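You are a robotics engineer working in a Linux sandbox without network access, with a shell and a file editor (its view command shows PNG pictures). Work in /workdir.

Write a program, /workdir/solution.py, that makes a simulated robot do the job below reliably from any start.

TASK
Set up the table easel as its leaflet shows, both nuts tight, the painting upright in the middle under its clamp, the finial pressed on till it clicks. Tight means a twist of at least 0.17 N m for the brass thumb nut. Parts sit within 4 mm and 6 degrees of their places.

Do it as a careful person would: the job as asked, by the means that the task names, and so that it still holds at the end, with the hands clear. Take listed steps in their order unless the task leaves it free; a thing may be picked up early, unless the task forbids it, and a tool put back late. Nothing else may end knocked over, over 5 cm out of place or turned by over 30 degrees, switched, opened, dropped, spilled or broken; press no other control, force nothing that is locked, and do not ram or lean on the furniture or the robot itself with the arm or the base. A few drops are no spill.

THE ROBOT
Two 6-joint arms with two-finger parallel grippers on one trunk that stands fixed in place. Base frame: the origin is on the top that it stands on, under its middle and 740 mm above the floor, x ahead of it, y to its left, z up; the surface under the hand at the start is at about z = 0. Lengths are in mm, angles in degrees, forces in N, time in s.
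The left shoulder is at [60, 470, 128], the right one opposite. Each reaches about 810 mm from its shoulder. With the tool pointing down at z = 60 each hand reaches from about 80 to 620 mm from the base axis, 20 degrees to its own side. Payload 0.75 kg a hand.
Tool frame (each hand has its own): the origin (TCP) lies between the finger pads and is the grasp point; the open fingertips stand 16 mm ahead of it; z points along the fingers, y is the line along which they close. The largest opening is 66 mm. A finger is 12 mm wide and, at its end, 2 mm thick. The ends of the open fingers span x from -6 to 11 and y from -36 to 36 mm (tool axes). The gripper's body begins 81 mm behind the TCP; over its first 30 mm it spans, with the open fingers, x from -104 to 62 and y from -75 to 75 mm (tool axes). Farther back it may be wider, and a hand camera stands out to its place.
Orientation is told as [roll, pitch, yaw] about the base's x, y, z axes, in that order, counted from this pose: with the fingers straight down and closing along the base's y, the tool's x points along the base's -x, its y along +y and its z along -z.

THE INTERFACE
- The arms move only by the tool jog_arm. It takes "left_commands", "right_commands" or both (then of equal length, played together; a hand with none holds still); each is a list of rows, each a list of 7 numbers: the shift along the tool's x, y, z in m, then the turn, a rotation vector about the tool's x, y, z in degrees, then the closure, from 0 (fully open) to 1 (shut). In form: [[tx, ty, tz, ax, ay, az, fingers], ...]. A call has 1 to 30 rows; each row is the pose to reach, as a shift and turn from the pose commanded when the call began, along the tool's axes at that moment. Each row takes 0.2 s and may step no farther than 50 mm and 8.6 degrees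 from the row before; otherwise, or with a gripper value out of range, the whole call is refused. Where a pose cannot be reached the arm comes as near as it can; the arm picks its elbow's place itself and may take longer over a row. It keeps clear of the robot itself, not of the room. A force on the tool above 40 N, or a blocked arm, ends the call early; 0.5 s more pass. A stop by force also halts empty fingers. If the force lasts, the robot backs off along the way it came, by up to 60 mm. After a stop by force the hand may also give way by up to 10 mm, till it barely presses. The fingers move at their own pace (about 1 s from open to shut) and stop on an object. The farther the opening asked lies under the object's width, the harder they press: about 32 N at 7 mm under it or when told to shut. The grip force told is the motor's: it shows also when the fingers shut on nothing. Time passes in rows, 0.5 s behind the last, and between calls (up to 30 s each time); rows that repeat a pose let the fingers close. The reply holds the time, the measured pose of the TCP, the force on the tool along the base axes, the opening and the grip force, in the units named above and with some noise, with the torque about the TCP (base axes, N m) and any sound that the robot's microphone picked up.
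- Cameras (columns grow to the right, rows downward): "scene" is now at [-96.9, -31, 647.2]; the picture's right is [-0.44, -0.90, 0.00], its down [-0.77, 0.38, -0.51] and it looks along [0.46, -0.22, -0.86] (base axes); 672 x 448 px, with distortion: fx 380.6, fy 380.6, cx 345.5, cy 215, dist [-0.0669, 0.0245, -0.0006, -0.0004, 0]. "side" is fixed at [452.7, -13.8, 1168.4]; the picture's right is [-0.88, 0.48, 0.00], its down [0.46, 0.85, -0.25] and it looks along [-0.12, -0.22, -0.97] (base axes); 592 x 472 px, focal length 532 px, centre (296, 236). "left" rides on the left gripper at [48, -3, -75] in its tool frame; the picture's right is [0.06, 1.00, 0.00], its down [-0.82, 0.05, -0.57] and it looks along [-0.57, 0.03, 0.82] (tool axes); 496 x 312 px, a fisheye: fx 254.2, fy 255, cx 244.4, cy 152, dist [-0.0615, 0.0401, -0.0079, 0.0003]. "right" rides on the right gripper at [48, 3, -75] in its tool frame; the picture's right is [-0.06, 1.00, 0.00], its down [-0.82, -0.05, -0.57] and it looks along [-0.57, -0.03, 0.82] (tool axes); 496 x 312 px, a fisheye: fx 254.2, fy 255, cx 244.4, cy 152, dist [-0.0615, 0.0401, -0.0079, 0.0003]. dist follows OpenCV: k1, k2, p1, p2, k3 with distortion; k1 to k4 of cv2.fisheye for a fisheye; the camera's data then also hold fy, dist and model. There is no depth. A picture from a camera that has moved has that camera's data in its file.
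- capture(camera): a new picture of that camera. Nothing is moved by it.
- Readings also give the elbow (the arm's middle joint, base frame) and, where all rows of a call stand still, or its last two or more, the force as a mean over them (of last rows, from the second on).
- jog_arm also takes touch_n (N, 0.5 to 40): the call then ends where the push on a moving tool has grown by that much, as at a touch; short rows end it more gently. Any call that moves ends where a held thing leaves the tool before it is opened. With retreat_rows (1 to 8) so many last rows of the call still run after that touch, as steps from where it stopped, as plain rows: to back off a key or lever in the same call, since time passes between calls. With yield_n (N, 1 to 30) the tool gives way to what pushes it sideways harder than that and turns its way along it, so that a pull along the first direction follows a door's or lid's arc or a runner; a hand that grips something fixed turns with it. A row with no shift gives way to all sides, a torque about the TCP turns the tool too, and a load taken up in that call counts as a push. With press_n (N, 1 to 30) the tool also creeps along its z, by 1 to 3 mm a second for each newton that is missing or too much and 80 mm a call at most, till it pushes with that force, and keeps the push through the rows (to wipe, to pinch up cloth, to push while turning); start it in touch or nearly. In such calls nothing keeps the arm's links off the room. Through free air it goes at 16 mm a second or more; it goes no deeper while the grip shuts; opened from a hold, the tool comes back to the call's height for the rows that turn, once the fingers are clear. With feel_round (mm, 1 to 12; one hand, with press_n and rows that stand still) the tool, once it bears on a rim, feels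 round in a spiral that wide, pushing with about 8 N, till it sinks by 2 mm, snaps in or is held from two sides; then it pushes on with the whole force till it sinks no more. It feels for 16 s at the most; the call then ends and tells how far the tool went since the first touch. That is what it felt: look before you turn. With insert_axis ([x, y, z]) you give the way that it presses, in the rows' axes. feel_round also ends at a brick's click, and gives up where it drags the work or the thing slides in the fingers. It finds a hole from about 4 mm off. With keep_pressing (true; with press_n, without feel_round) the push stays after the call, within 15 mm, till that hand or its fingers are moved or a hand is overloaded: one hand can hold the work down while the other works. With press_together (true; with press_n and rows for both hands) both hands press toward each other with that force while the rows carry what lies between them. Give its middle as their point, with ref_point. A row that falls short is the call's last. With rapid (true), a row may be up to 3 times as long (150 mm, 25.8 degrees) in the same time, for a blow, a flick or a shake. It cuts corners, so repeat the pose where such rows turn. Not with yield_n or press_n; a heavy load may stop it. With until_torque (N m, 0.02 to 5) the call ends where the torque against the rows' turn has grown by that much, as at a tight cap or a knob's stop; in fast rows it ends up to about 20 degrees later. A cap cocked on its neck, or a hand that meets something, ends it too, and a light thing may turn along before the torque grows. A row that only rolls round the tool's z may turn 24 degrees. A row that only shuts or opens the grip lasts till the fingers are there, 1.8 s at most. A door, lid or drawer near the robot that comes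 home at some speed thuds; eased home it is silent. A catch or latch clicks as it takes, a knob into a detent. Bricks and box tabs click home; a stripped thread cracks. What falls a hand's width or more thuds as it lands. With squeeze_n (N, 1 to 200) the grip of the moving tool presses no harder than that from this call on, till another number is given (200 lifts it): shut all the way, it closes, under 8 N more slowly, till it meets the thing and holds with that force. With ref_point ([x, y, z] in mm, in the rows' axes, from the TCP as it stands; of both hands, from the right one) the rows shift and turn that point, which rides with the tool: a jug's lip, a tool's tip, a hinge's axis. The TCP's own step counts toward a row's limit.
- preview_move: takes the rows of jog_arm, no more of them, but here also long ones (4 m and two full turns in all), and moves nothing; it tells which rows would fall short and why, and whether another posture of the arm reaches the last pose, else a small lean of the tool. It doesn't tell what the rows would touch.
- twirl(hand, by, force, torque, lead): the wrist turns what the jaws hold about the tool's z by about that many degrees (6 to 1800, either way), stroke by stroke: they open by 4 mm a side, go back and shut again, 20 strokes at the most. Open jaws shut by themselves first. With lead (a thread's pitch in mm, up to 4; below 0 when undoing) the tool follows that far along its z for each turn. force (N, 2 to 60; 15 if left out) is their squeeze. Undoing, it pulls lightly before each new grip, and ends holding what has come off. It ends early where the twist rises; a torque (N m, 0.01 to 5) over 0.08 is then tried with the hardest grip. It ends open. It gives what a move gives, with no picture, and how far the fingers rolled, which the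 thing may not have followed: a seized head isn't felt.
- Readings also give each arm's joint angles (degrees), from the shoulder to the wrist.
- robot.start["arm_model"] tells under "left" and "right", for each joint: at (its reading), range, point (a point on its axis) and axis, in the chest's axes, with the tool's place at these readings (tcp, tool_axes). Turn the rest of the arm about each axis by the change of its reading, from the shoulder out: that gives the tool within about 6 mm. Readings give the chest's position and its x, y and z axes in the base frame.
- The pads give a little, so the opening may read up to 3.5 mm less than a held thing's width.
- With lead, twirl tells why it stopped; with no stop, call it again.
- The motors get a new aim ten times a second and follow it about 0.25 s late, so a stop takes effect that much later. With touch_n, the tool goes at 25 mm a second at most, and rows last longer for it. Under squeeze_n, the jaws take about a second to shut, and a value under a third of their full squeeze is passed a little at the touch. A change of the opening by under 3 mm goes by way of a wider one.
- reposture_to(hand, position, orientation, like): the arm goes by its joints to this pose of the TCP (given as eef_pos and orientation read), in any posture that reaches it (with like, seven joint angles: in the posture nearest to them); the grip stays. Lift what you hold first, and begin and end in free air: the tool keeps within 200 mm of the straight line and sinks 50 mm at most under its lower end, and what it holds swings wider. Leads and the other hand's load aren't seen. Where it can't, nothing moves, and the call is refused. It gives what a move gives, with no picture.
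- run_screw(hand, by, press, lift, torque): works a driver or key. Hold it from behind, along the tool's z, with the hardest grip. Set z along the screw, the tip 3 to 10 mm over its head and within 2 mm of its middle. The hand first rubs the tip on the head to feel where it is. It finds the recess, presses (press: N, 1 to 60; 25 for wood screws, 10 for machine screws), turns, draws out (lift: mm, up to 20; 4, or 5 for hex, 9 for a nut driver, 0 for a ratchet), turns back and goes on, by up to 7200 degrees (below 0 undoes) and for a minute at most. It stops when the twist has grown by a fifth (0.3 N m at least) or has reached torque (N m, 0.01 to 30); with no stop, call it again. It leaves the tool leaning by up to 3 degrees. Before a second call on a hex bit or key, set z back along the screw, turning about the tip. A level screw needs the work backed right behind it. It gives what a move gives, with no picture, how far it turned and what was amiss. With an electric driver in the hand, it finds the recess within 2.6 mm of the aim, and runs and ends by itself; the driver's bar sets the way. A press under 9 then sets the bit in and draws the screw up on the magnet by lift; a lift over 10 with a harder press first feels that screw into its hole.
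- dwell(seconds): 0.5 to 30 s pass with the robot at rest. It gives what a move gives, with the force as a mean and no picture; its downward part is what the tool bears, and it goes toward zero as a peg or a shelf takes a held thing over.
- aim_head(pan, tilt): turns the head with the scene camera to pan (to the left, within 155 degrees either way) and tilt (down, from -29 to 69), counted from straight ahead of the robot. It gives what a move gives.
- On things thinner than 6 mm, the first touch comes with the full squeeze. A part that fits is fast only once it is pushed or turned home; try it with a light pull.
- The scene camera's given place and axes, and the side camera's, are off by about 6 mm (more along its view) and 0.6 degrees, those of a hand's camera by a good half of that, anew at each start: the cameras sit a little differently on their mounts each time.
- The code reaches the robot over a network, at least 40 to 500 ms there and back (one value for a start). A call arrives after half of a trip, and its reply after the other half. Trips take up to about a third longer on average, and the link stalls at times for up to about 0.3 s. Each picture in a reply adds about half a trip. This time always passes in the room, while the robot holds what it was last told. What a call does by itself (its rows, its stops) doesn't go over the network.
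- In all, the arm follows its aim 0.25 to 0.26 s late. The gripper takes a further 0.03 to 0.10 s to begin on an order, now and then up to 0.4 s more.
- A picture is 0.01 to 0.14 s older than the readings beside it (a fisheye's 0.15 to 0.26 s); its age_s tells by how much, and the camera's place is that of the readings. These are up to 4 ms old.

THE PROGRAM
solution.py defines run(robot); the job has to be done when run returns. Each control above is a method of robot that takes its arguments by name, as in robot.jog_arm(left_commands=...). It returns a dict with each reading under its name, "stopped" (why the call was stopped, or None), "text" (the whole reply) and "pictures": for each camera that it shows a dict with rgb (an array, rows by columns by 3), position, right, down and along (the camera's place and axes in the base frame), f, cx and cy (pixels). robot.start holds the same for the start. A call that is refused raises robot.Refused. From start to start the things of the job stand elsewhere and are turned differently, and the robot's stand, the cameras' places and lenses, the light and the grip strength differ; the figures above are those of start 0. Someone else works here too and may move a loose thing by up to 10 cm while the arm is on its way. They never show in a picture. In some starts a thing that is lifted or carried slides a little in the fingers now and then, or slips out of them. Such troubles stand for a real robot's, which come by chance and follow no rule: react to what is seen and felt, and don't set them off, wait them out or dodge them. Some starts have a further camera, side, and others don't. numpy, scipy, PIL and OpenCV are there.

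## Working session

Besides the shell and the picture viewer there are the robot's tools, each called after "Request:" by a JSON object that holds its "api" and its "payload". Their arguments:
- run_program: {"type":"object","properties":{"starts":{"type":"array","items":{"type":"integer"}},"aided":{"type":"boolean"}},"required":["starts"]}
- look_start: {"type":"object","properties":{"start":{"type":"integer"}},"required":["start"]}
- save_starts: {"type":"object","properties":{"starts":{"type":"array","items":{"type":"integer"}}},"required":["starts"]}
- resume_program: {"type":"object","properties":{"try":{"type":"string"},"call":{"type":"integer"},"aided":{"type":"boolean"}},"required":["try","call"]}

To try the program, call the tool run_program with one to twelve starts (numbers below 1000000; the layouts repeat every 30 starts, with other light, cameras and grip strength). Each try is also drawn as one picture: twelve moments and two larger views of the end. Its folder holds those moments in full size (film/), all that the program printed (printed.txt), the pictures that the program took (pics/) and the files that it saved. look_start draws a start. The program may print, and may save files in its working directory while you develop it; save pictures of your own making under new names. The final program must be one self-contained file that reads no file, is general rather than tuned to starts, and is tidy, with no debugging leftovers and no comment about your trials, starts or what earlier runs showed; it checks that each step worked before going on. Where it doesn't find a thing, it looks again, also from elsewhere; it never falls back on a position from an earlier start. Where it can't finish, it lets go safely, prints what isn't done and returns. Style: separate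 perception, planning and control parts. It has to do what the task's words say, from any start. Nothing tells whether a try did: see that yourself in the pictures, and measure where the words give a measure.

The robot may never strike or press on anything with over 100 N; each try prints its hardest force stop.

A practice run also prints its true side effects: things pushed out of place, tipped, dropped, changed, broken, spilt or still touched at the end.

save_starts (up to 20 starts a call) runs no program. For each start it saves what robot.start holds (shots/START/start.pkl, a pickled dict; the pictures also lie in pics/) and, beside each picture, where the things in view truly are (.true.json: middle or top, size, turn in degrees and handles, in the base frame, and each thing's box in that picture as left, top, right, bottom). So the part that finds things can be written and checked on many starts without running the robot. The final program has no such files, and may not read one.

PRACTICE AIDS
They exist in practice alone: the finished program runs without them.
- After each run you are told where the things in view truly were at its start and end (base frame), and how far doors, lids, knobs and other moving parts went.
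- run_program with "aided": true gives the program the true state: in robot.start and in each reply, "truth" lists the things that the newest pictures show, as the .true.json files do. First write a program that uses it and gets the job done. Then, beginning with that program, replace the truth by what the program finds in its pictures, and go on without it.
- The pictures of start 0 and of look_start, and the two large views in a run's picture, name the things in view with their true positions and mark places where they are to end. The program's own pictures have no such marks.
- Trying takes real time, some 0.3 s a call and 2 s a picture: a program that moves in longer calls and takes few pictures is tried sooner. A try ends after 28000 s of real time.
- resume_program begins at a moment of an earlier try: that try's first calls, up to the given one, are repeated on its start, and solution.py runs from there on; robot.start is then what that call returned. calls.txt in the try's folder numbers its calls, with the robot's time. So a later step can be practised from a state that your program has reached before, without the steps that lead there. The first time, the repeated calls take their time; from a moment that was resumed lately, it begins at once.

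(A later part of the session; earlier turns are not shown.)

```bash
cd /workdir; ls; wc -l src/p*.py; cat dev/mk0.sh; cat /tmp/patch1.py
```

```text
dev
pics
runs
shots
solution.py
src
src_bak_0300
start0
v
    11 src/p00_head.py
   315 src/p10_geometry.py
   123 src/p15_robot.py
   187 src/p20_parts.py
   273 src/p30_vision.py
   184 src/p32_find.py
    64 src/p35_calib.py
   206 src/p37_room.py
   377 src/p40_plan.py
   216 src/p50_arm.py
   180 src/p55_scout.py
   322 src/p60_fitter.py
   119 src/p70_job.py
  2577 total
#!/bin/bash
cat > /workdir/solution.py <<E
import sys; sys.path.insert(0,'/workdir/dev')
import wrap as W
from lib import *
def run(robot):
    W.install(); W.steps(W.begin(robot),-1,$1)
E
import re
def sub(f,old,new):
    p=f'/workdir/src/{f}'; s=open(p).read()
    assert s.count(old)==1,(f,old[:60],s.count(old))
    open(p,'w').write(s.replace(old,new))
def between(f,a,b,new):
    p=f'/workdir/src/{f}'; s=open(p).read()
    assert s.count(a)==1,(f,a,s.count(a)); i=s.index(a); j=s.index(b,i) if b else len(s)
    open(p,'w').write(s[:i]+new+s[j:])
```

```bash
cd /workdir; cat src/p00_head.py src/p10_geometry.py src/p15_robot.py src/p20_parts.py
```

```text
import collections
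import contextlib
import functools
import itertools
import re

import cv2
import numpy as np
from scipy.optimize import least_squares
from scipy.spatial import ConvexHull
from scipy.spatial.transform import Rotation
# ----------------------------------------------------------------------------
# Geometry: poses, solids and shapes (mm, degrees, 4 x 4 matrices)
# ----------------------------------------------------------------------------
X, Y, Z = np.eye(3)


def turn(vector):
    """Rotation matrix of a rotation vector."""
    return cv2.Rodrigues(np.radians(np.asarray(vector, float)))[0]


def turn_vector(matrix):
    sine = np.array([matrix[2, 1] - matrix[1, 2], matrix[0, 2] - matrix[2, 0], matrix[1, 0] - matrix[0, 1]]) / 2
    cosine = (matrix[0, 0] + matrix[1, 1] + matrix[2, 2] - 1) / 2
    if cosine < -0.99:
        return Rotation.from_matrix(matrix[:3, :3]).as_rotvec(degrees=True)
    return np.degrees(np.arctan2(np.linalg.norm(sine), cosine)) * unit(sine)


def pose(position=(0, 0, 0), rotation=None):
    result = np.eye(4)
    result[:3, 3] = position
    if rotation is not None:
        result[:3, :3] = rotation[:3, :3]
    return result


def shift(x=0.0, y=0.0, z=0.0):
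    return pose((x, y, z))


def spin(axis, angle):
    return pose(rotation=turn(axis * angle))


def inverse(frame):
    return pose(-frame[:3, :3].T @ frame[:3, 3], frame[:3, :3].T)


def apply(frame, points):
    return np.asarray(points, float) @ frame[:3, :3].T + frame[:3, 3]


def from_twist(twist):
    return pose(twist[:3], turn(twist[3:]))


def to_twist(frame):
    return np.r_[frame[:3, 3], turn_vector(frame)]


def difference(frame, other):
    """The shift and turn that take other to frame, along the axes that both are told in."""
    return np.r_[frame[:3, 3] - other[:3, 3], turn_vector(frame[:3, :3] @ other[:3, :3].T)]


def moved(frame, offset):
    """The frame shifted along the axes that it is told in."""
    return pose(frame[:3, 3] + offset, frame)


def blend(start, end, share):
    swing = turn_vector(start[:3, :3].T @ end[:3, :3])
    return pose(start[:3, 3] + share * (end[:3, 3] - start[:3, 3]), start[:3, :3] @ turn(share * swing))


def lying(x, y, yaw, z=0.0):
    return pose((x, y, z), turn(Z * yaw))


def yaw_of(frame):
    return np.degrees(np.arctan2(frame[1, 0], frame[0, 0]))


def angle_between(a, b):
    return np.degrees(np.arctan2(np.linalg.norm(np.cross(a, b)), np.dot(a, b)))


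def wrapped(angle, period=360.0):
    return (angle + period / 2) % period - period / 2


def unit(vectors):
    return vectors / np.maximum(np.linalg.norm(vectors, axis=-1, keepdims=True), 1e-12)


class Convex:
    """A convex solid: its planes, and points along its creases with the two faces that meet there."""

    SPACING = 2.0

    def __init__(self, normals, offsets, creases, frame, rings=()):
        frame = np.eye(4) if frame is None else frame
        rotation = frame[:3, :3]
        self.frame = frame
        self.normals = np.asarray(normals, float) @ rotation.T
        self.offsets = np.asarray(offsets, float) + self.normals @ frame[:3, 3]
        self.points = apply(frame, creases[0])
        self.tangents, self.face_a, self.face_b = (part @ rotation.T for part in creases[1:])
        self.rings = np.array(rings, float)
        self.bounds = np.array([creases[0].min(axis=0), creases[0].max(axis=0)])

    def distance(self, points):
        """Signed distance, exact before the faces and a lower bound elsewhere."""
        return (points @ self.normals.T - self.offsets).max(axis=-1)

    def span(self, origins, directions):
        """Where rays enter and leave the solid."""
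        rate = directions @ self.normals.T
        rate[np.abs(rate) < 1e-9] = 1e-9
        reach = (self.offsets - origins @ self.normals.T) / rate
        return np.where(rate < 0, reach, -np.inf).max(axis=1), np.where(rate > 0, reach, np.inf).min(axis=1)

    def outline(self, eye):
        """Points, tangents and normals where the sight from eye grazes a turned solid."""
        eye = apply(inverse(self.frame), eye)
        bearing, away = np.arctan2(eye[1], eye[0]), max(np.hypot(eye[0], eye[1]), 1e-6)
        radius, height, slope = self.rings.T
        cosine = (radius + slope * (eye[2] - height)) / away
        radius, height, slope, cosine = (part[np.abs(cosine) < 1] for part in (radius, height, slope, cosine))
        angle = np.r_[bearing + np.arccos(cosine), bearing - np.arccos(cosine)]
        radius, height, slope = np.tile([radius, height, slope], 2)
        points = np.c_[radius * np.cos(angle), radius * np.sin(angle), height]
        normals = unit(np.c_[np.cos(angle), np.sin(angle), -slope])
        tangents = unit(np.cross(normals, points - eye))
        rotation = self.frame[:3, :3]
        return apply(self.frame, points), tangents @ rotation.T, normals @ rotation.T


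def spread(length, spacing):
    """Evenly spaced shares of a length that keep off its ends."""
    count = int(np.clip(round(length / spacing), 2, 48))
    return (np.arange(count) + 0.7) / (count + 0.4)


def polyhedron(corners, frame=None):
    """The convex solid round some corners."""
    corners, creases = np.array(corners, float), []
    hull = ConvexHull(corners)
    for facet, neighbours in enumerate(hull.neighbors):
        for other in neighbours[neighbours > facet]:
            face_a, face_b = hull.equations[[facet, other], :3]
            if face_a @ face_b < 0.999:
                start, end = corners[np.intersect1d(hull.simplices[facet], hull.simplices[other])]
                creases += [(start + share * (end - start), unit(end - start), face_a, face_b)
                            for share in spread(np.linalg.norm(end - start), Convex.SPACING)]
    planes = np.unique(hull.equations.round(7), axis=0)
    return Convex(planes[:, :3], -planes[:, 3], np.array(creases).transpose(1, 0, 2), frame)


def block(xs, ys, zs, frame=None):
    return polyhedron(list(itertools.product(xs, ys, zs)), frame)


def bevelled(width, depth, height, bevel):
    """An upright bar with a bevel round its top."""
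    return polyhedron([(i * (width / 2 - less), j * (depth / 2 - less), z) for i in (-1, 1) for j in (-1, 1)
                       for less, z in ((0, 0), (0, height - bevel), (bevel, height))])


def bar(width, depth, zs, x=0.0, y=0.0, frame=None):
    return block((x - width / 2, x + width / 2), (y - depth / 2, y + depth / 2), zs, frame)


def turned(profile, frame=None, sides=16):
    """A convex solid of revolution about z, from its (radius, height) profile, bottom to top."""
    profile = np.array(profile, float)
    around = np.arange(sides) * 2 * np.pi / sides
    normals, offsets, rings, creases = [Z, -Z], [profile[-1, 1], -profile[0, 1]], [], []
    for (r0, z0), (r1, z1) in zip(profile, profile[1:]):
        slope = (r1 - r0) / (z1 - z0)
        side = unit(np.c_[np.cos(around), np.sin(around), np.full(sides, -slope)])
        normals.extend(side)
        offsets.extend([(0.99 * r0 - slope * z0) / np.hypot(1, slope)] * sides)
        for share in spread(np.hypot(r1 - r0, z1 - z0), Convex.SPACING):
            rings.append((r0 + share * (r1 - r0), z0 + share * (z1 - z0), slope))
    runs = unit(np.r_[[(1, 0)], np.diff(profile, axis=0), [(-1, 0)]])
    for (radius, height), *pair in zip(profile, runs, runs[1:]):
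        count = int(np.clip(2 * np.pi * radius / Convex.SPACING, 16, 48))
        for angle in np.arange(count) * 2 * np.pi / count:
            out = np.array([np.cos(angle), np.sin(angle), 0])
            creases.append((radius * out + height * Z, np.cross(Z, out), *(up * out - wide * Z for wide, up in pair)))
    return Convex(normals, offsets, np.array(creases).transpose(1, 0, 2), frame, rings)


def rod(diameter, zs, x=0.0, y=0.0, frame=None):
    place = shift(x, y) if frame is None else frame @ shift(x, y)
    return turned([(diameter / 2, zs[0]), (diameter / 2, zs[1])], place)


class Bulk:
    """The room that something takes up, as boxes: their frames and half sizes."""

    FAR = 60.0

    def __init__(self, frames=np.zeros((0, 4, 4)), halves=np.zeros((0, 3))):
        self.frames, self.halves = frames, halves

    @classmethod
    def of(cls, *limits):
        """Boxes from their (low, high) limits along x, y and z."""
        limits = np.array(limits, float)
        return cls(np.array([pose(middle) for middle in limits.mean(axis=2)]), np.ptp(limits, axis=2) / 2)

    @classmethod
    def joined(cls, bulks):
        bulks = [cls(), *bulks]
        return cls(np.concatenate([bulk.frames for bulk in bulks]), np.concatenate([bulk.halves for bulk in bulks]))

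    def at(self, frame):
        return Bulk(frame @ self.frames, self.halves)

    def grown(self, margin):
        return Bulk(self.frames, self.halves + margin)

    def lowest(self):
        return (self.frames[:, 2, 3] - (np.abs(self.frames[:, 2, :3]) * self.halves).sum(axis=1)).min(initial=np.inf)

    def gap(self, other):
        """A lower bound of the distance to the other boxes, from their separating axes; FAR at the most."""
        between = other.frames[None, :, :3, 3] - self.frames[:, None, :3, 3]
        radii = np.linalg.norm(self.halves, axis=1)[:, None] + np.linalg.norm(other.halves, axis=1)
        mine, theirs = np.nonzero(np.linalg.norm(between, axis=2) < radii + self.FAR)
        a, b = self.frames[mine, :3, :3], other.frames[theirs, :3, :3]
        rows_a, rows_b = np.swapaxes(a, 1, 2), np.swapaxes(b, 1, 2)
        crossed = unit(np.cross(rows_a[:, :, None], rows_b[:, None]).reshape(-1, 9, 3))
        axes = np.concatenate([rows_a, rows_b, crossed], axis=1)
        gaps = (np.abs(axes @ between[mine, theirs, :, None]) - np.abs(axes @ a) @ self.halves[mine, :, None]
                - np.abs(axes @ b) @ other.halves[theirs, :, None])
        gaps[np.linalg.norm(axes, axis=2) < 0.5] = -np.inf
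        return gaps.max(axis=(1, 2), initial=-np.inf).min(initial=self.FAR)


class Shape:
    """A rigid part: convex solids with convex holes cut out of them, and bands (radius, height) round its z where
    its colour changes."""

    def __init__(self, solids, holes=(), bands=()):
        self.solids, self.holes = list(solids), list(holes)
        around = np.array([turn(Z * angle) @ X for angle in range(0, 360, 15)])
        self.bands = [(radius * around + height * Z, np.cross(Z, around), around) for radius, height in bands]
        pieces = self.solids + self.holes
        points, tangents, face_a, face_b = (np.concatenate([getattr(piece, name) for piece in pieces])
                                            for name in ("points", "tangents", "face_a", "face_b"))
        corners = [unit(i * face_a + j * face_b) for i, j in itertools.product((1, -1), repeat=2)]
        filled = np.array([self.contains(points + 0.4 * corner) for corner in corners])
        is_crease = filled.sum(axis=0) % 2 == 1
        outward = unit(sum(np.where(inside[:, None], -corner, corner) for inside, corner in zip(filled, corners)))
        self.points, self.tangents, self.outward = (part[is_crease] for part in (points, tangents, outward))
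        self.faces = np.array([face_a, face_b])[:, is_crease]
        hull = np.concatenate([solid.points for solid in self.solids])
        self.low, self.high = hull.min(axis=0), hull.max(axis=0)
        self.centre = (self.low + self.high) / 2
        self.radius = np.linalg.norm(self.high - self.low) / 2
        self.bulk = Bulk(np.array([solid.frame @ pose(solid.bounds.mean(axis=0)) for solid in self.solids]),
                         np.array([np.ptp(solid.bounds, axis=0) / 2 for solid in self.solids]))

    def distance(self, points):
        return np.min([solid.distance(points) for solid in self.solids], axis=0)

    def contains(self, points):
        inside = self.distance(points) < 0
        for hole in self.holes:
            inside &= hole.distance(points) > 0
        return inside

    def edges(self, eye):
        """Sharp creases and outlines as they may show from eye: points, tangents, outward directions."""
        is_sharp = (self.faces[0] * self.faces[1]).sum(axis=1) < 0.5
        is_outline = (self.faces * (eye - self.points)).sum(axis=2).prod(axis=0) < 0
        parts = [tuple(part[is_sharp | is_outline] for part in (self.points, self.tangents, self.outward)), *self.bands]
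        for solid in self.solids:
            if len(solid.rings):
                points, tangents, normals = solid.outline(eye)
                free = ~self.contains(points + 0.3 * normals)
                parts.append((points[free], tangents[free], normals[free]))
        return tuple(np.concatenate(part) for part in zip(*parts))

    def hides(self, points, eye):
        """Whether the shape lies between the points and the eye."""
        directions = eye - points
        length = np.linalg.norm(directions, axis=1)
        directions = directions / length[:, None]
        hidden = np.zeros(len(points), bool)
        near = np.linalg.norm(np.cross(self.centre - points, directions), axis=1) < self.radius
        if not near.any():
            return hidden
        points, directions, length = points[near], directions[near], length[near]
        gaps = [hole.span(points, directions) for hole in self.holes]
        for solid in self.solids:
            enter, leave = solid.span(points, directions)
            enter, leave = np.maximum(enter, 0), np.minimum(leave, length)
            through = leave - enter
            for gap_in, gap_out in gaps:
                through = through - np.maximum(np.minimum(leave, gap_out) - np.maximum(enter, gap_in), 0)
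            hidden[near] |= through > 0.05
        return hidden


class Wires:
    """Straight edges that are known to show, such as those of the fingers in the hand's own camera."""

    def __init__(self, segments):
        points, tangents = [], []
        for start, end in np.array(segments, float):
            shares = spread(np.linalg.norm(end - start), 1.0)
            points.append(start + shares[:, None] * (end - start))
            tangents.append(np.tile(unit(end - start), (len(shares), 1)))
        self.points, self.tangents = np.concatenate(points), np.concatenate(tangents)

    def edges(self, eye):
        return self.points, self.tangents, 0 * self.points

    def hides(self, points, eye):
        return np.zeros(len(points), bool)
# ----------------------------------------------------------------------------
# The robot's build: kinematics, bulk and hand cameras
# ----------------------------------------------------------------------------
SIDES = ("right", "left")
SHOULDER = {"right": np.array([60.0, -470.0, 128.0]), "left": np.array([60.0, 470.0, 128.0])}
JOINT_SIGNS = {"right": np.ones(6), "left": np.array([-1.0, 1, 1, -1, 1, -1])}
ELBOW_BEND, UPPER_ARM, FOREARM, HAND = 59.55, 300.0, 300.0, 199.7
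JOINT_RANGES = np.array([[-120, 120], [-45, 67], [20, 165], [-140, 140], [12, 123], [-171, 171]], float)
POINTING_DOWN = spin(Y, 180)
FULL_OPENING = 66.0
PINCH = np.array([2.5, 0.0, 10.0])
< truncated lines 338-397 >
...Bulk.of([(-190, 0), (-50, 50), (-128, -70)])])
HAND_BULK = Bulk.of([(-32, 32), (-45, 45), (-111, -78)], [(-22, 22), (-75, 75), (-111, -78)], [(-40, 30), (-32, 32), (-170, -111)],
                    [(-106, -32), (-25, 25), (-142, -88)], [(20, 64), (-13, 13), (-96, -67)])
FINGER_SLICES = np.array([[(-4, 10), (0, 5), (8, 17)], [(-8, 13), (0.5, 10), (-3, 8)], [(-13, 16), (1.5, 16), (-16, -3)],
                          [(-19, 20), (3, 24), (-32, -16)], [(-26, 27), (4, 42), (-80, -32)]], float)
FINGER_BULKS = [Bulk.of(*(FINGER_SLICES * np.array([1, sign, 1])[:, None])) for sign in (1, -1)]
FINGER_BALLS = np.array([(4, 1, 10, 17), (-2, 7, -27, 31), (22, 22, -46, 16)], float)
BODY_BALLS = np.array([(0, 59, -94, 36), (-10, 0, -107, 70)], float)
"""Half of the hand as the robot guards it: centres and radii."""


def guard_gap(side, aim, opening):
    """About how far the hand, as it is commanded, is from the zone round its pedestal that it is kept out of."""
    balls = np.r_[FINGER_BALLS + (0, opening / 2, 0, 0), BODY_BALLS]
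    balls = np.r_[balls, balls * (1, -1, 1, 1)]
    centres = apply(aim, balls[:, :3])
    beside = np.linalg.norm(np.maximum(np.abs(centres[:, :2] - SHOULDER[side][:2]) - (35, 24), 0), axis=1)
    beside, over = beside - 65 + 0.44 * np.maximum(35 - centres[:, 2], 0), centres[:, 2] - 78
    outside = np.hypot(np.maximum(beside, 0), np.maximum(over, 0))
    return np.min(outside + np.minimum(np.maximum(beside, over), 0) - balls[:, 3])


def fingers_bulk(opening):
    return Bulk.joined(bulk.at(shift(y=sign * opening / 2)) for bulk, sign in zip(FINGER_BULKS, (1, -1)))


def arm_bulks(side, joints, load):
    """The bulks of the shoulder, upper arm, forearm and hand; load rides along, and is told in the tool's axes."""
    waist, upper, _, fore, wrist, tool = link_frames(side, joints)
    return (SHOULDER_BULK.at(waist), UPPER_ARM_BULK.at(upper), FOREARM_BULK.at(fore),
            Bulk.joined([WRIST_BULK.at(wrist), HAND_BULK.at(tool), load.at(tool)]))


def camera_mount(sign):
    axes = np.array([[0.06 * sign, 0.998, 0], [-0.817, 0.049 * sign, -0.575], [-0.574, 0.034 * sign, 0.818]])
    return pose((48, -3 * sign, -75), Rotation.from_matrix(axes.T).as_matrix())


NOMINAL_MOUNT = {"right": camera_mount(-1), "left": camera_mount(1)}
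FINGER_LINES = np.array([[[8.52, 33.35, 17.51], [-1.18, 32.96, 16.44]], [[-3.0, 33.53, 16.44], [-24.69, 39.27, -47.38]],
                         [[6.24, 39.42, 18.35], [16.06, 58.2, -28.59]], [[4.78, 40.09, -26.55], [8.69, 40.96, -43.65]],
                         [[10.22, 40.52, -43.8], [18.56, 42.23, -52.8]], [[17.83, 41.6, -55.02], [6.51, 41.44, -55.13]]])
OPEN_FINGERS = Wires(np.r_[FINGER_LINES, FINGER_LINES * (1, -1, 1)])
FINGER_HULLS = ([(9.5, -0.5, 18.5), (-2, -0.5, 18), (9.5, 2, 18.5), (-2, 2, 18), (22, 4, -38), (22, 17, -25),
                 (22, 24, -38), (-25, 5.5, -52), (-25, 24, -52)],
                [(21, 3.5, -37), (27, 4.5, -45), (27, 5, -56), (21, 25, -37), (27, 25, -45), (27, 25, -56), (-25, 5.5, -52),
                 (-25, 25, -52), (22, 6, -82), (-22, 6, -82), (22, 40, -82), (-22, 40, -82)])
FINGERS = [Shape([polyhedron(np.multiply(points, (1, sign, 1))) for points in FINGER_HULLS]) for sign in (1, -1)]


def finger_blockers(mount, opening):
    """The fingers as things that hide others, in the hand camera's axes."""
    return [(finger, inverse(mount) @ shift(y=sign * opening / 2)) for finger, sign in zip(FINGERS, (1, -1))]
# ----------------------------------------------------------------------------
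# The kit: its parts, how they may be gripped, and the leaflet's steps
# A part's axes: origin in the middle of its foot, x to the right, y to the back, z up.
# ----------------------------------------------------------------------------
Grasp = collections.namedtuple("Grasp", "tool width cost")


def grasps(point, width, yaws, tilts, cost=0.0, pinch=PINCH):
    """Ways to pinch a part at a point: at yaw 0 the fingers close along its y; a tilt raises the hand's camera."""
    result = []
    for yaw, tilt in itertools.product(yaws, tilts):
        hand = spin(Z, yaw) @ POINTING_DOWN @ spin(Y, tilt) @ pose(-pinch)
        height = max(point[2], TIP_CLEARANCE - fingers_bulk(width).at(hand).lowest()) if tilt < 90 else point[2]
        result.append(Grasp(shift(point[0], point[1], height) @ hand, width, cost + max(tilt / 35, -tilt / 18)))
    return result


def tumbled_grasps(point, width, yaws, tilts=(40, -50), height=None):
    """Ways to take a part that lies on its side: from above to shift it, and at some tilts to stand it up.
    Given its height, these also serve to get it from its top onto a side."""
    ways = grasps(point, width, yaws, tilts, 4)
    flipped = [way._replace(tool=shift(z=height) @ ON_TOP @ way.tool) for way in ways if height]
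    return grasps(point, width, yaws, [90], 4) + ways + flipped


ON_FRONT, ON_BACK, ON_RIGHT, ON_LEFT, ON_TOP = spin(X, 90), spin(X, -90), spin(Y, 90), spin(Y, -90), spin(X, 180)


class Kind:
    """A sort of part, of one colour or with one for each of its first solids. Its symmetry is the turn about z that
    leaves it as it was, 0 for a round one; its rests are the turns, besides upright, in which it may come to lie."""

    def __init__(self, name, shape, colour, symmetry, ways=(), rests=(ON_FRONT,)):
        self.name, self.shape, self.symmetry, self.rests = name, shape, symmetry, rests
        self.colours = [colour] * len(shape.solids) if isinstance(colour, str) else colour
        self.turns = [spin(Z, yaw) for yaw in np.arange(0, 360, symmetry or 7.5)]
        self.grasps = sorted((grasp for grasp in ways if HAND_BULK.at(grasp.tool).gap(shape.bulk) > 3),
                             key=lambda grasp: grasp.cost)


TIP_CLEARANCE, SURE_GRASP = 2.5, 3.9
"""How far the fingertips keep off the table; and the cost over which a grasp serves only to shift a part on the table."""
SLIGHT, ASKANCE = (0, 15, -15, 28, -28), (0, 14, 40, 58)
"""Tilts of the hand. Between the ones named askance, its camera looks along a tall part and can't see the foot."""
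BEAM = shift(0, 22.5, 52) @ spin(X, -10)
POST_XS = (-50.0, 50.0)
RED_HOLE, BLUE_HOLE, RECESS = (68.0, -60.5), (96.0, -36.5), (-75.0, -52.5)

BASE = Kind("base", Shape(
    [bar(224, 165, (2, 22)), bar(150, 34, (-38, 0), frame=BEAM)],
    [*(bar(17, 17, (-24, 0), x, 0, BEAM) for x in POST_XS), rod(9, (6, 22), *RED_HOLE), rod(9, (6, 22), *BLUE_HOLE),
     rod(42, (12, 22), *RECESS)]), "light wood", 360)
POST = Kind("post", Shape([bevelled(15.7, 15.7, 129, 1.3), turned([(2.9, 129), (2.9, 154), (2, 155)])]), "light wood", 90,
            grasps((0, 0, 108), 16, [0], ASKANCE) + tumbled_grasps((0, 0, 68), 16, [0], ()))
COLLAR = Kind("collar", Shape([bar(25.8, 25.8, (0, 22))], [bar(17.3, 17.3, (0, 22))]), "dark wood", 90,
              grasps((0, 0, 13), 26, [0], SLIGHT + (40, -40)) + tumbled_grasps((0, 0, 13), 26, [0]))
LEDGE = Kind("ledge", Shape(
    [block((-80, 80), (-2.4, 25), (0, 16)), block((-80, 80), (-25, -2.4), (0, 10)), block((-80, 80), (-25, -20), (10, 16))],
    [*(bar(18, 17.2, (0, 16), x, 11) for x in POST_XS), bar(23.6, 13.2, (5, 16), 0, 11)]), "light wood", 360,
             [grasp for x, cost in ((0, 0), (-45, 4), (45, 4)) for grasp in grasps((x, 0, 9), 50, [0, 180], SLIGHT, cost)]
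             + tumbled_grasps((0, 0, 9), 50, [0, 180], height=16), (ON_TOP, ON_RIGHT, ON_LEFT))
RAIL = Kind("head rail", Shape([bar(136, 26.6, (0, 14))], [*(rod(7.2, (0, 14), x) for x in POST_XS), bar(23.6, 13.2, (0, 14))]),
            "light wood", 180, grasps((0, 0, 9), 26.6, [0], SLIGHT))
NUT = Kind("nut", Shape([rod(23.4, (3, 14)), rod(12, (0, 3))], [rod(6.3, (0, 14))]), "brass", 0,
           grasps((0, 0, 10), 23.5, [0], SLIGHT + (40,), pinch=PINCH * Z)
           + grasps((0, 0, 10), 23.5, [0], (15, 22, 30, 40), 1, pinch=np.array([4.0, 0, 11]))
           + grasps((0, 0, 9), 23.5, [0], (10, 15, 20, 25, 32), 4, pinch=np.array([7.0, 0, 13]))
           + tumbled_grasps((0, 0, 10), 23.5, [0], height=14), (ON_FRONT, ON_TOP))
MAST = Kind("mast", Shape([bevelled(22, 12, 190, 2.3), turned([(3.5, 190), (3.5, 199), (2.5, 200)])]), "dark wood", 180,
            grasps((0, 0, 140), 22, [90], ASKANCE) + grasps((0, 0, 140), 12, [0], ASKANCE, cost=0.5)
            + tumbled_grasps((0, 0, 96), 22, [90], ()) + tumbled_grasps((0, 0, 96), 12, [0], ()), (ON_FRONT, ON_RIGHT))
PAINTING = Kind("painting", Shape([bar(130, 14, (0, 150))]), "painted", 360,
                [grasp for x, tilts, cost in ((-46, (0, 8, -12), 0), (46, (54, 66), 0), (-54, (-20, -28, -36), 1))
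                 for sign, yaw in ((1, 0), (-1, 180)) for grasp in grasps((sign * x, 0, 134), 14, [yaw], tilts, cost)])
CLAMP = Kind("clamp", Shape(
    [block((-20, 20), (-1.8, 24.5), (0, 20)), block((-20, 20), (-19.7, -1.8), (5.5, 20)),
     block((-20, 20), (-24.5, -19.7), (0, 20))], [bar(23.8, 13.7, (0, 20), 0, 11.5)]), "light wood", 360,
             grasps((0, 9, 14), 40, [90, 270], SLIGHT) + grasps((0, 0, 12), 49, [0, 180], SLIGHT, cost=1)
             + tumbled_grasps((0, 0, 12), 40, [90, 270], height=20) + tumbled_grasps((0, 0, 12), 49, [0, 180], height=20),
             (ON_TOP, ON_FRONT, ON_BACK, ON_RIGHT, ON_LEFT))
FINIAL = Kind("finial", Shape([turned([(10.9, 0), (10.9, 10.7), (10.2, 14.4), (8.3, 17.6), (5.4, 20.1), (1.9, 21.4)])]),
              "light wood", 0, grasps((0, 0, 9), 22, [0], SLIGHT) + tumbled_grasps((0, 0, 9), 22, [0]))
DIPPER = Kind("dipper", Shape([turned([(19.3, 0), (20, 38)])], [rod(34, (4, 38))]), "green", 0,
              grasps((0, 0, 27), 40, [0], SLIGHT + (40, -40)) + tumbled_grasps((0, 0, 22), 40, [0], height=38), (ON_FRONT, ON_TOP))
BRUSH_SHAPE = Shape([turned([(4, 0), (3.9, 50), (3.45, 92)]), turned([(3.35, 92), (3.05, 107.8)]),
                     turned([(2.9, 107.8), (3.6, 114.9), (2.5, 122), (0.6, 128)])], bands=[(3.45, 92), (3.05, 107.8)])
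BRUSH_GRASPS = (grasps((0, 0, 72), 7.4, [0], ASKANCE) + grasps((0, 0, 92), 6.9, [0], ASKANCE, cost=1)
                + tumbled_grasps((0, 0, 56), 7.6, [0], ()))
RED_BRUSH, BLUE_BRUSH = (Kind(colour + " brush", BRUSH_SHAPE, [colour], 0, BRUSH_GRASPS) for colour in ("red", "blue"))
LEANS = [spin(Z, yaw) @ shift(-2.1) @ spin(Y, 12) for yaw in (45, 135, 225, 315)]
TOPPLE = shift(-1.5) @ spin(Y, 13)
"""How a brush is put into a post's hole of the rack, toward one of its corners, and how it topples on from there."""
RACK = Kind("rack", Shape([bar(60, 260, (0, 26))]), "white", 180)
STAND = Kind("stand", Shape([bar(90, 50, (0, 25))]), "white", 180)
LEAFLET = Kind("leaflet", Shape([bar(422, 3, (0, 301), frame=shift(z=2) @ spin(X, -30))]), "printed", 360)
CONTENTS = {RACK: [(kind, shift(0, y, 6)) for kind, y in ((RED_BRUSH, -105.7), (BLUE_BRUSH, -60.7), (POST, -10.7),
                                                          (POST, 44.3), (MAST, 99.3))],
            STAND: [(PAINTING, shift(z=8))]}
FULL_RACK = Kind("full rack", Shape([*RACK.shape.solids, bar(16, 16, (26, 135), 0, -10.7), bar(16, 16, (26, 135), 0, 44.3),
                                     bar(22, 12, (26, 196), 0, 99.3)]), ["white", "light wood", "light wood", "dark wood"], 360)
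FULL_STAND = Kind("full stand", Shape([bar(130, 14, (8, 158)), *STAND.shape.solids]), ["painted", "white"], 360)
FASTENERS = NUT, FINIAL
MISTAKABLE = {LEDGE: (0, 180), CLAMP: (0, 90, 180, 270)}
"""The turns in which a part looks much the same from afar."""

Step = collections.namedtuple("Step", "name kind place gates entry slide snug", defaults=(0.0, np.eye(4)))
"""A part's place in the base's axes, and its gates: the parts that guide it there, each with the point where its
close fit begins. Then two heights over that place: where it first comes level with the easel, and from where it may
be left to slide down by itself. Last, how it is nudged as it is set down."""


def on_beam(name, kind, place, gates, *rest, **named):
    return Step(name, kind, BEAM @ shift(*place), [(guide, apply(BEAM, point)) for guide, point in gates], *rest, **named)


def on_base(name, kind, spot, floor):
    return Step(name, kind, shift(*spot, floor), [("base", np.array([*spot, 22.0]))], 22 - floor)


def is_hole(spot):
    """Whether a spot to put a part aside is a hole in the rack, and not one on the table."""
    return spot[2, 2] > 0.9 and spot[2, 3] > 3


def on_table(kind, spot):
    return Step(kind.name, kind, spot, [], 20.0 if is_hole(spot) else 0.0)


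def at_rest(spot):
    """Where a part ends that is let go of at a spot."""
    return spot @ TOPPLE if is_hole(spot) else spot


def way_up(frame):
    """The way that a part is lifted from a frame: along its z, unless it has tumbled."""
    return frame[:3, 2] if frame[2, 2] > 0.7 else Z


def raised(frame, height):
    return moved(frame, height * way_up(frame))


def resting(kind, rest):
    """The pose of a part that rests on the table in some turn, with its middle over the origin."""
    return moved(rest, -apply(rest, kind.shape.centre) * (1, 1, 0) - kind.shape.bulk.at(rest).lowest() * Z)


BASE_STEP = on_table(BASE, np.eye(4))
HANDS = list(zip(("left", "right"), POST_XS))
SHOULDERS, STUDS = ([(hand + " post", (x, 0, height)) for hand, x in HANDS] for height in (104, 130.5))
STEPS = [
    *(on_beam(hand + " post", POST, (x, 0, -24), [("base", (x, 0, 0))], 24) for hand, x in HANDS),
    *(on_beam(hand + " collar", COLLAR, (x, 0, 0), [gate], 131, 55) for (hand, x), gate in zip(HANDS, SHOULDERS)),
    on_beam("ledge", LEDGE, (0, -11, 22), SHOULDERS, 109, 45),
    on_beam("head rail", RAIL, (0, 0, 105), STUDS, 26),
    *(on_beam(hand + " nut", NUT, (x, 0, 119), [gate], 12) for (hand, x), gate in zip(HANDS, STUDS)),
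    on_beam("mast", MAST, (0, 0, 27), [("head rail", (0, 0, 119)), ("ledge", (0, 0, 38))], 106),
    on_beam("painting", PAINTING, (0, -21.5, 32), [("ledge", (0, -21.5, 38))], 6, snug=shift(y=2.5) @ spin(X, 2)),
    on_beam("clamp", CLAMP, (0, -11.5, 176.5), [("mast", (0, 0, 216))], 50.5, snug=shift(y=1.5)),
    on_beam("finial", FINIAL, (0, 0, 217), [("mast", (0, 0, 226.5))], 10),
    on_base("dipper", DIPPER, RECESS, 12),
    on_base("red brush", RED_BRUSH, RED_HOLE, 6),
    on_base("blue brush", BLUE_BRUSH, BLUE_HOLE, 6)]


class Thing:
    """A part in the room, where it was last seen. Once it is on the easel, step tells where it belongs.

    It is rough while its place is in doubt, fast unless it has still to be screwed or pressed on, and may lie on any
    side once it has been lost.
    """

    def __init__(self, kind, frame, holder=None, may_lie=False):
        self.kind, self.frame, self.holder, self.may_lie, self.step = kind, frame, holder, may_lie, None
        self.is_rough, self.is_missed, self.is_fast, self.failed_picks = True, False, kind not in FASTENERS, []

    @property
    def bulk(self):
        return self.kind.shape.bulk.at(self.frame)

    @property
    def middle(self):
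        return apply(self.frame, self.kind.shape.centre)

    @property
    def is_loose(self):
        return bool(self.kind.grasps) and self.holder is None
```

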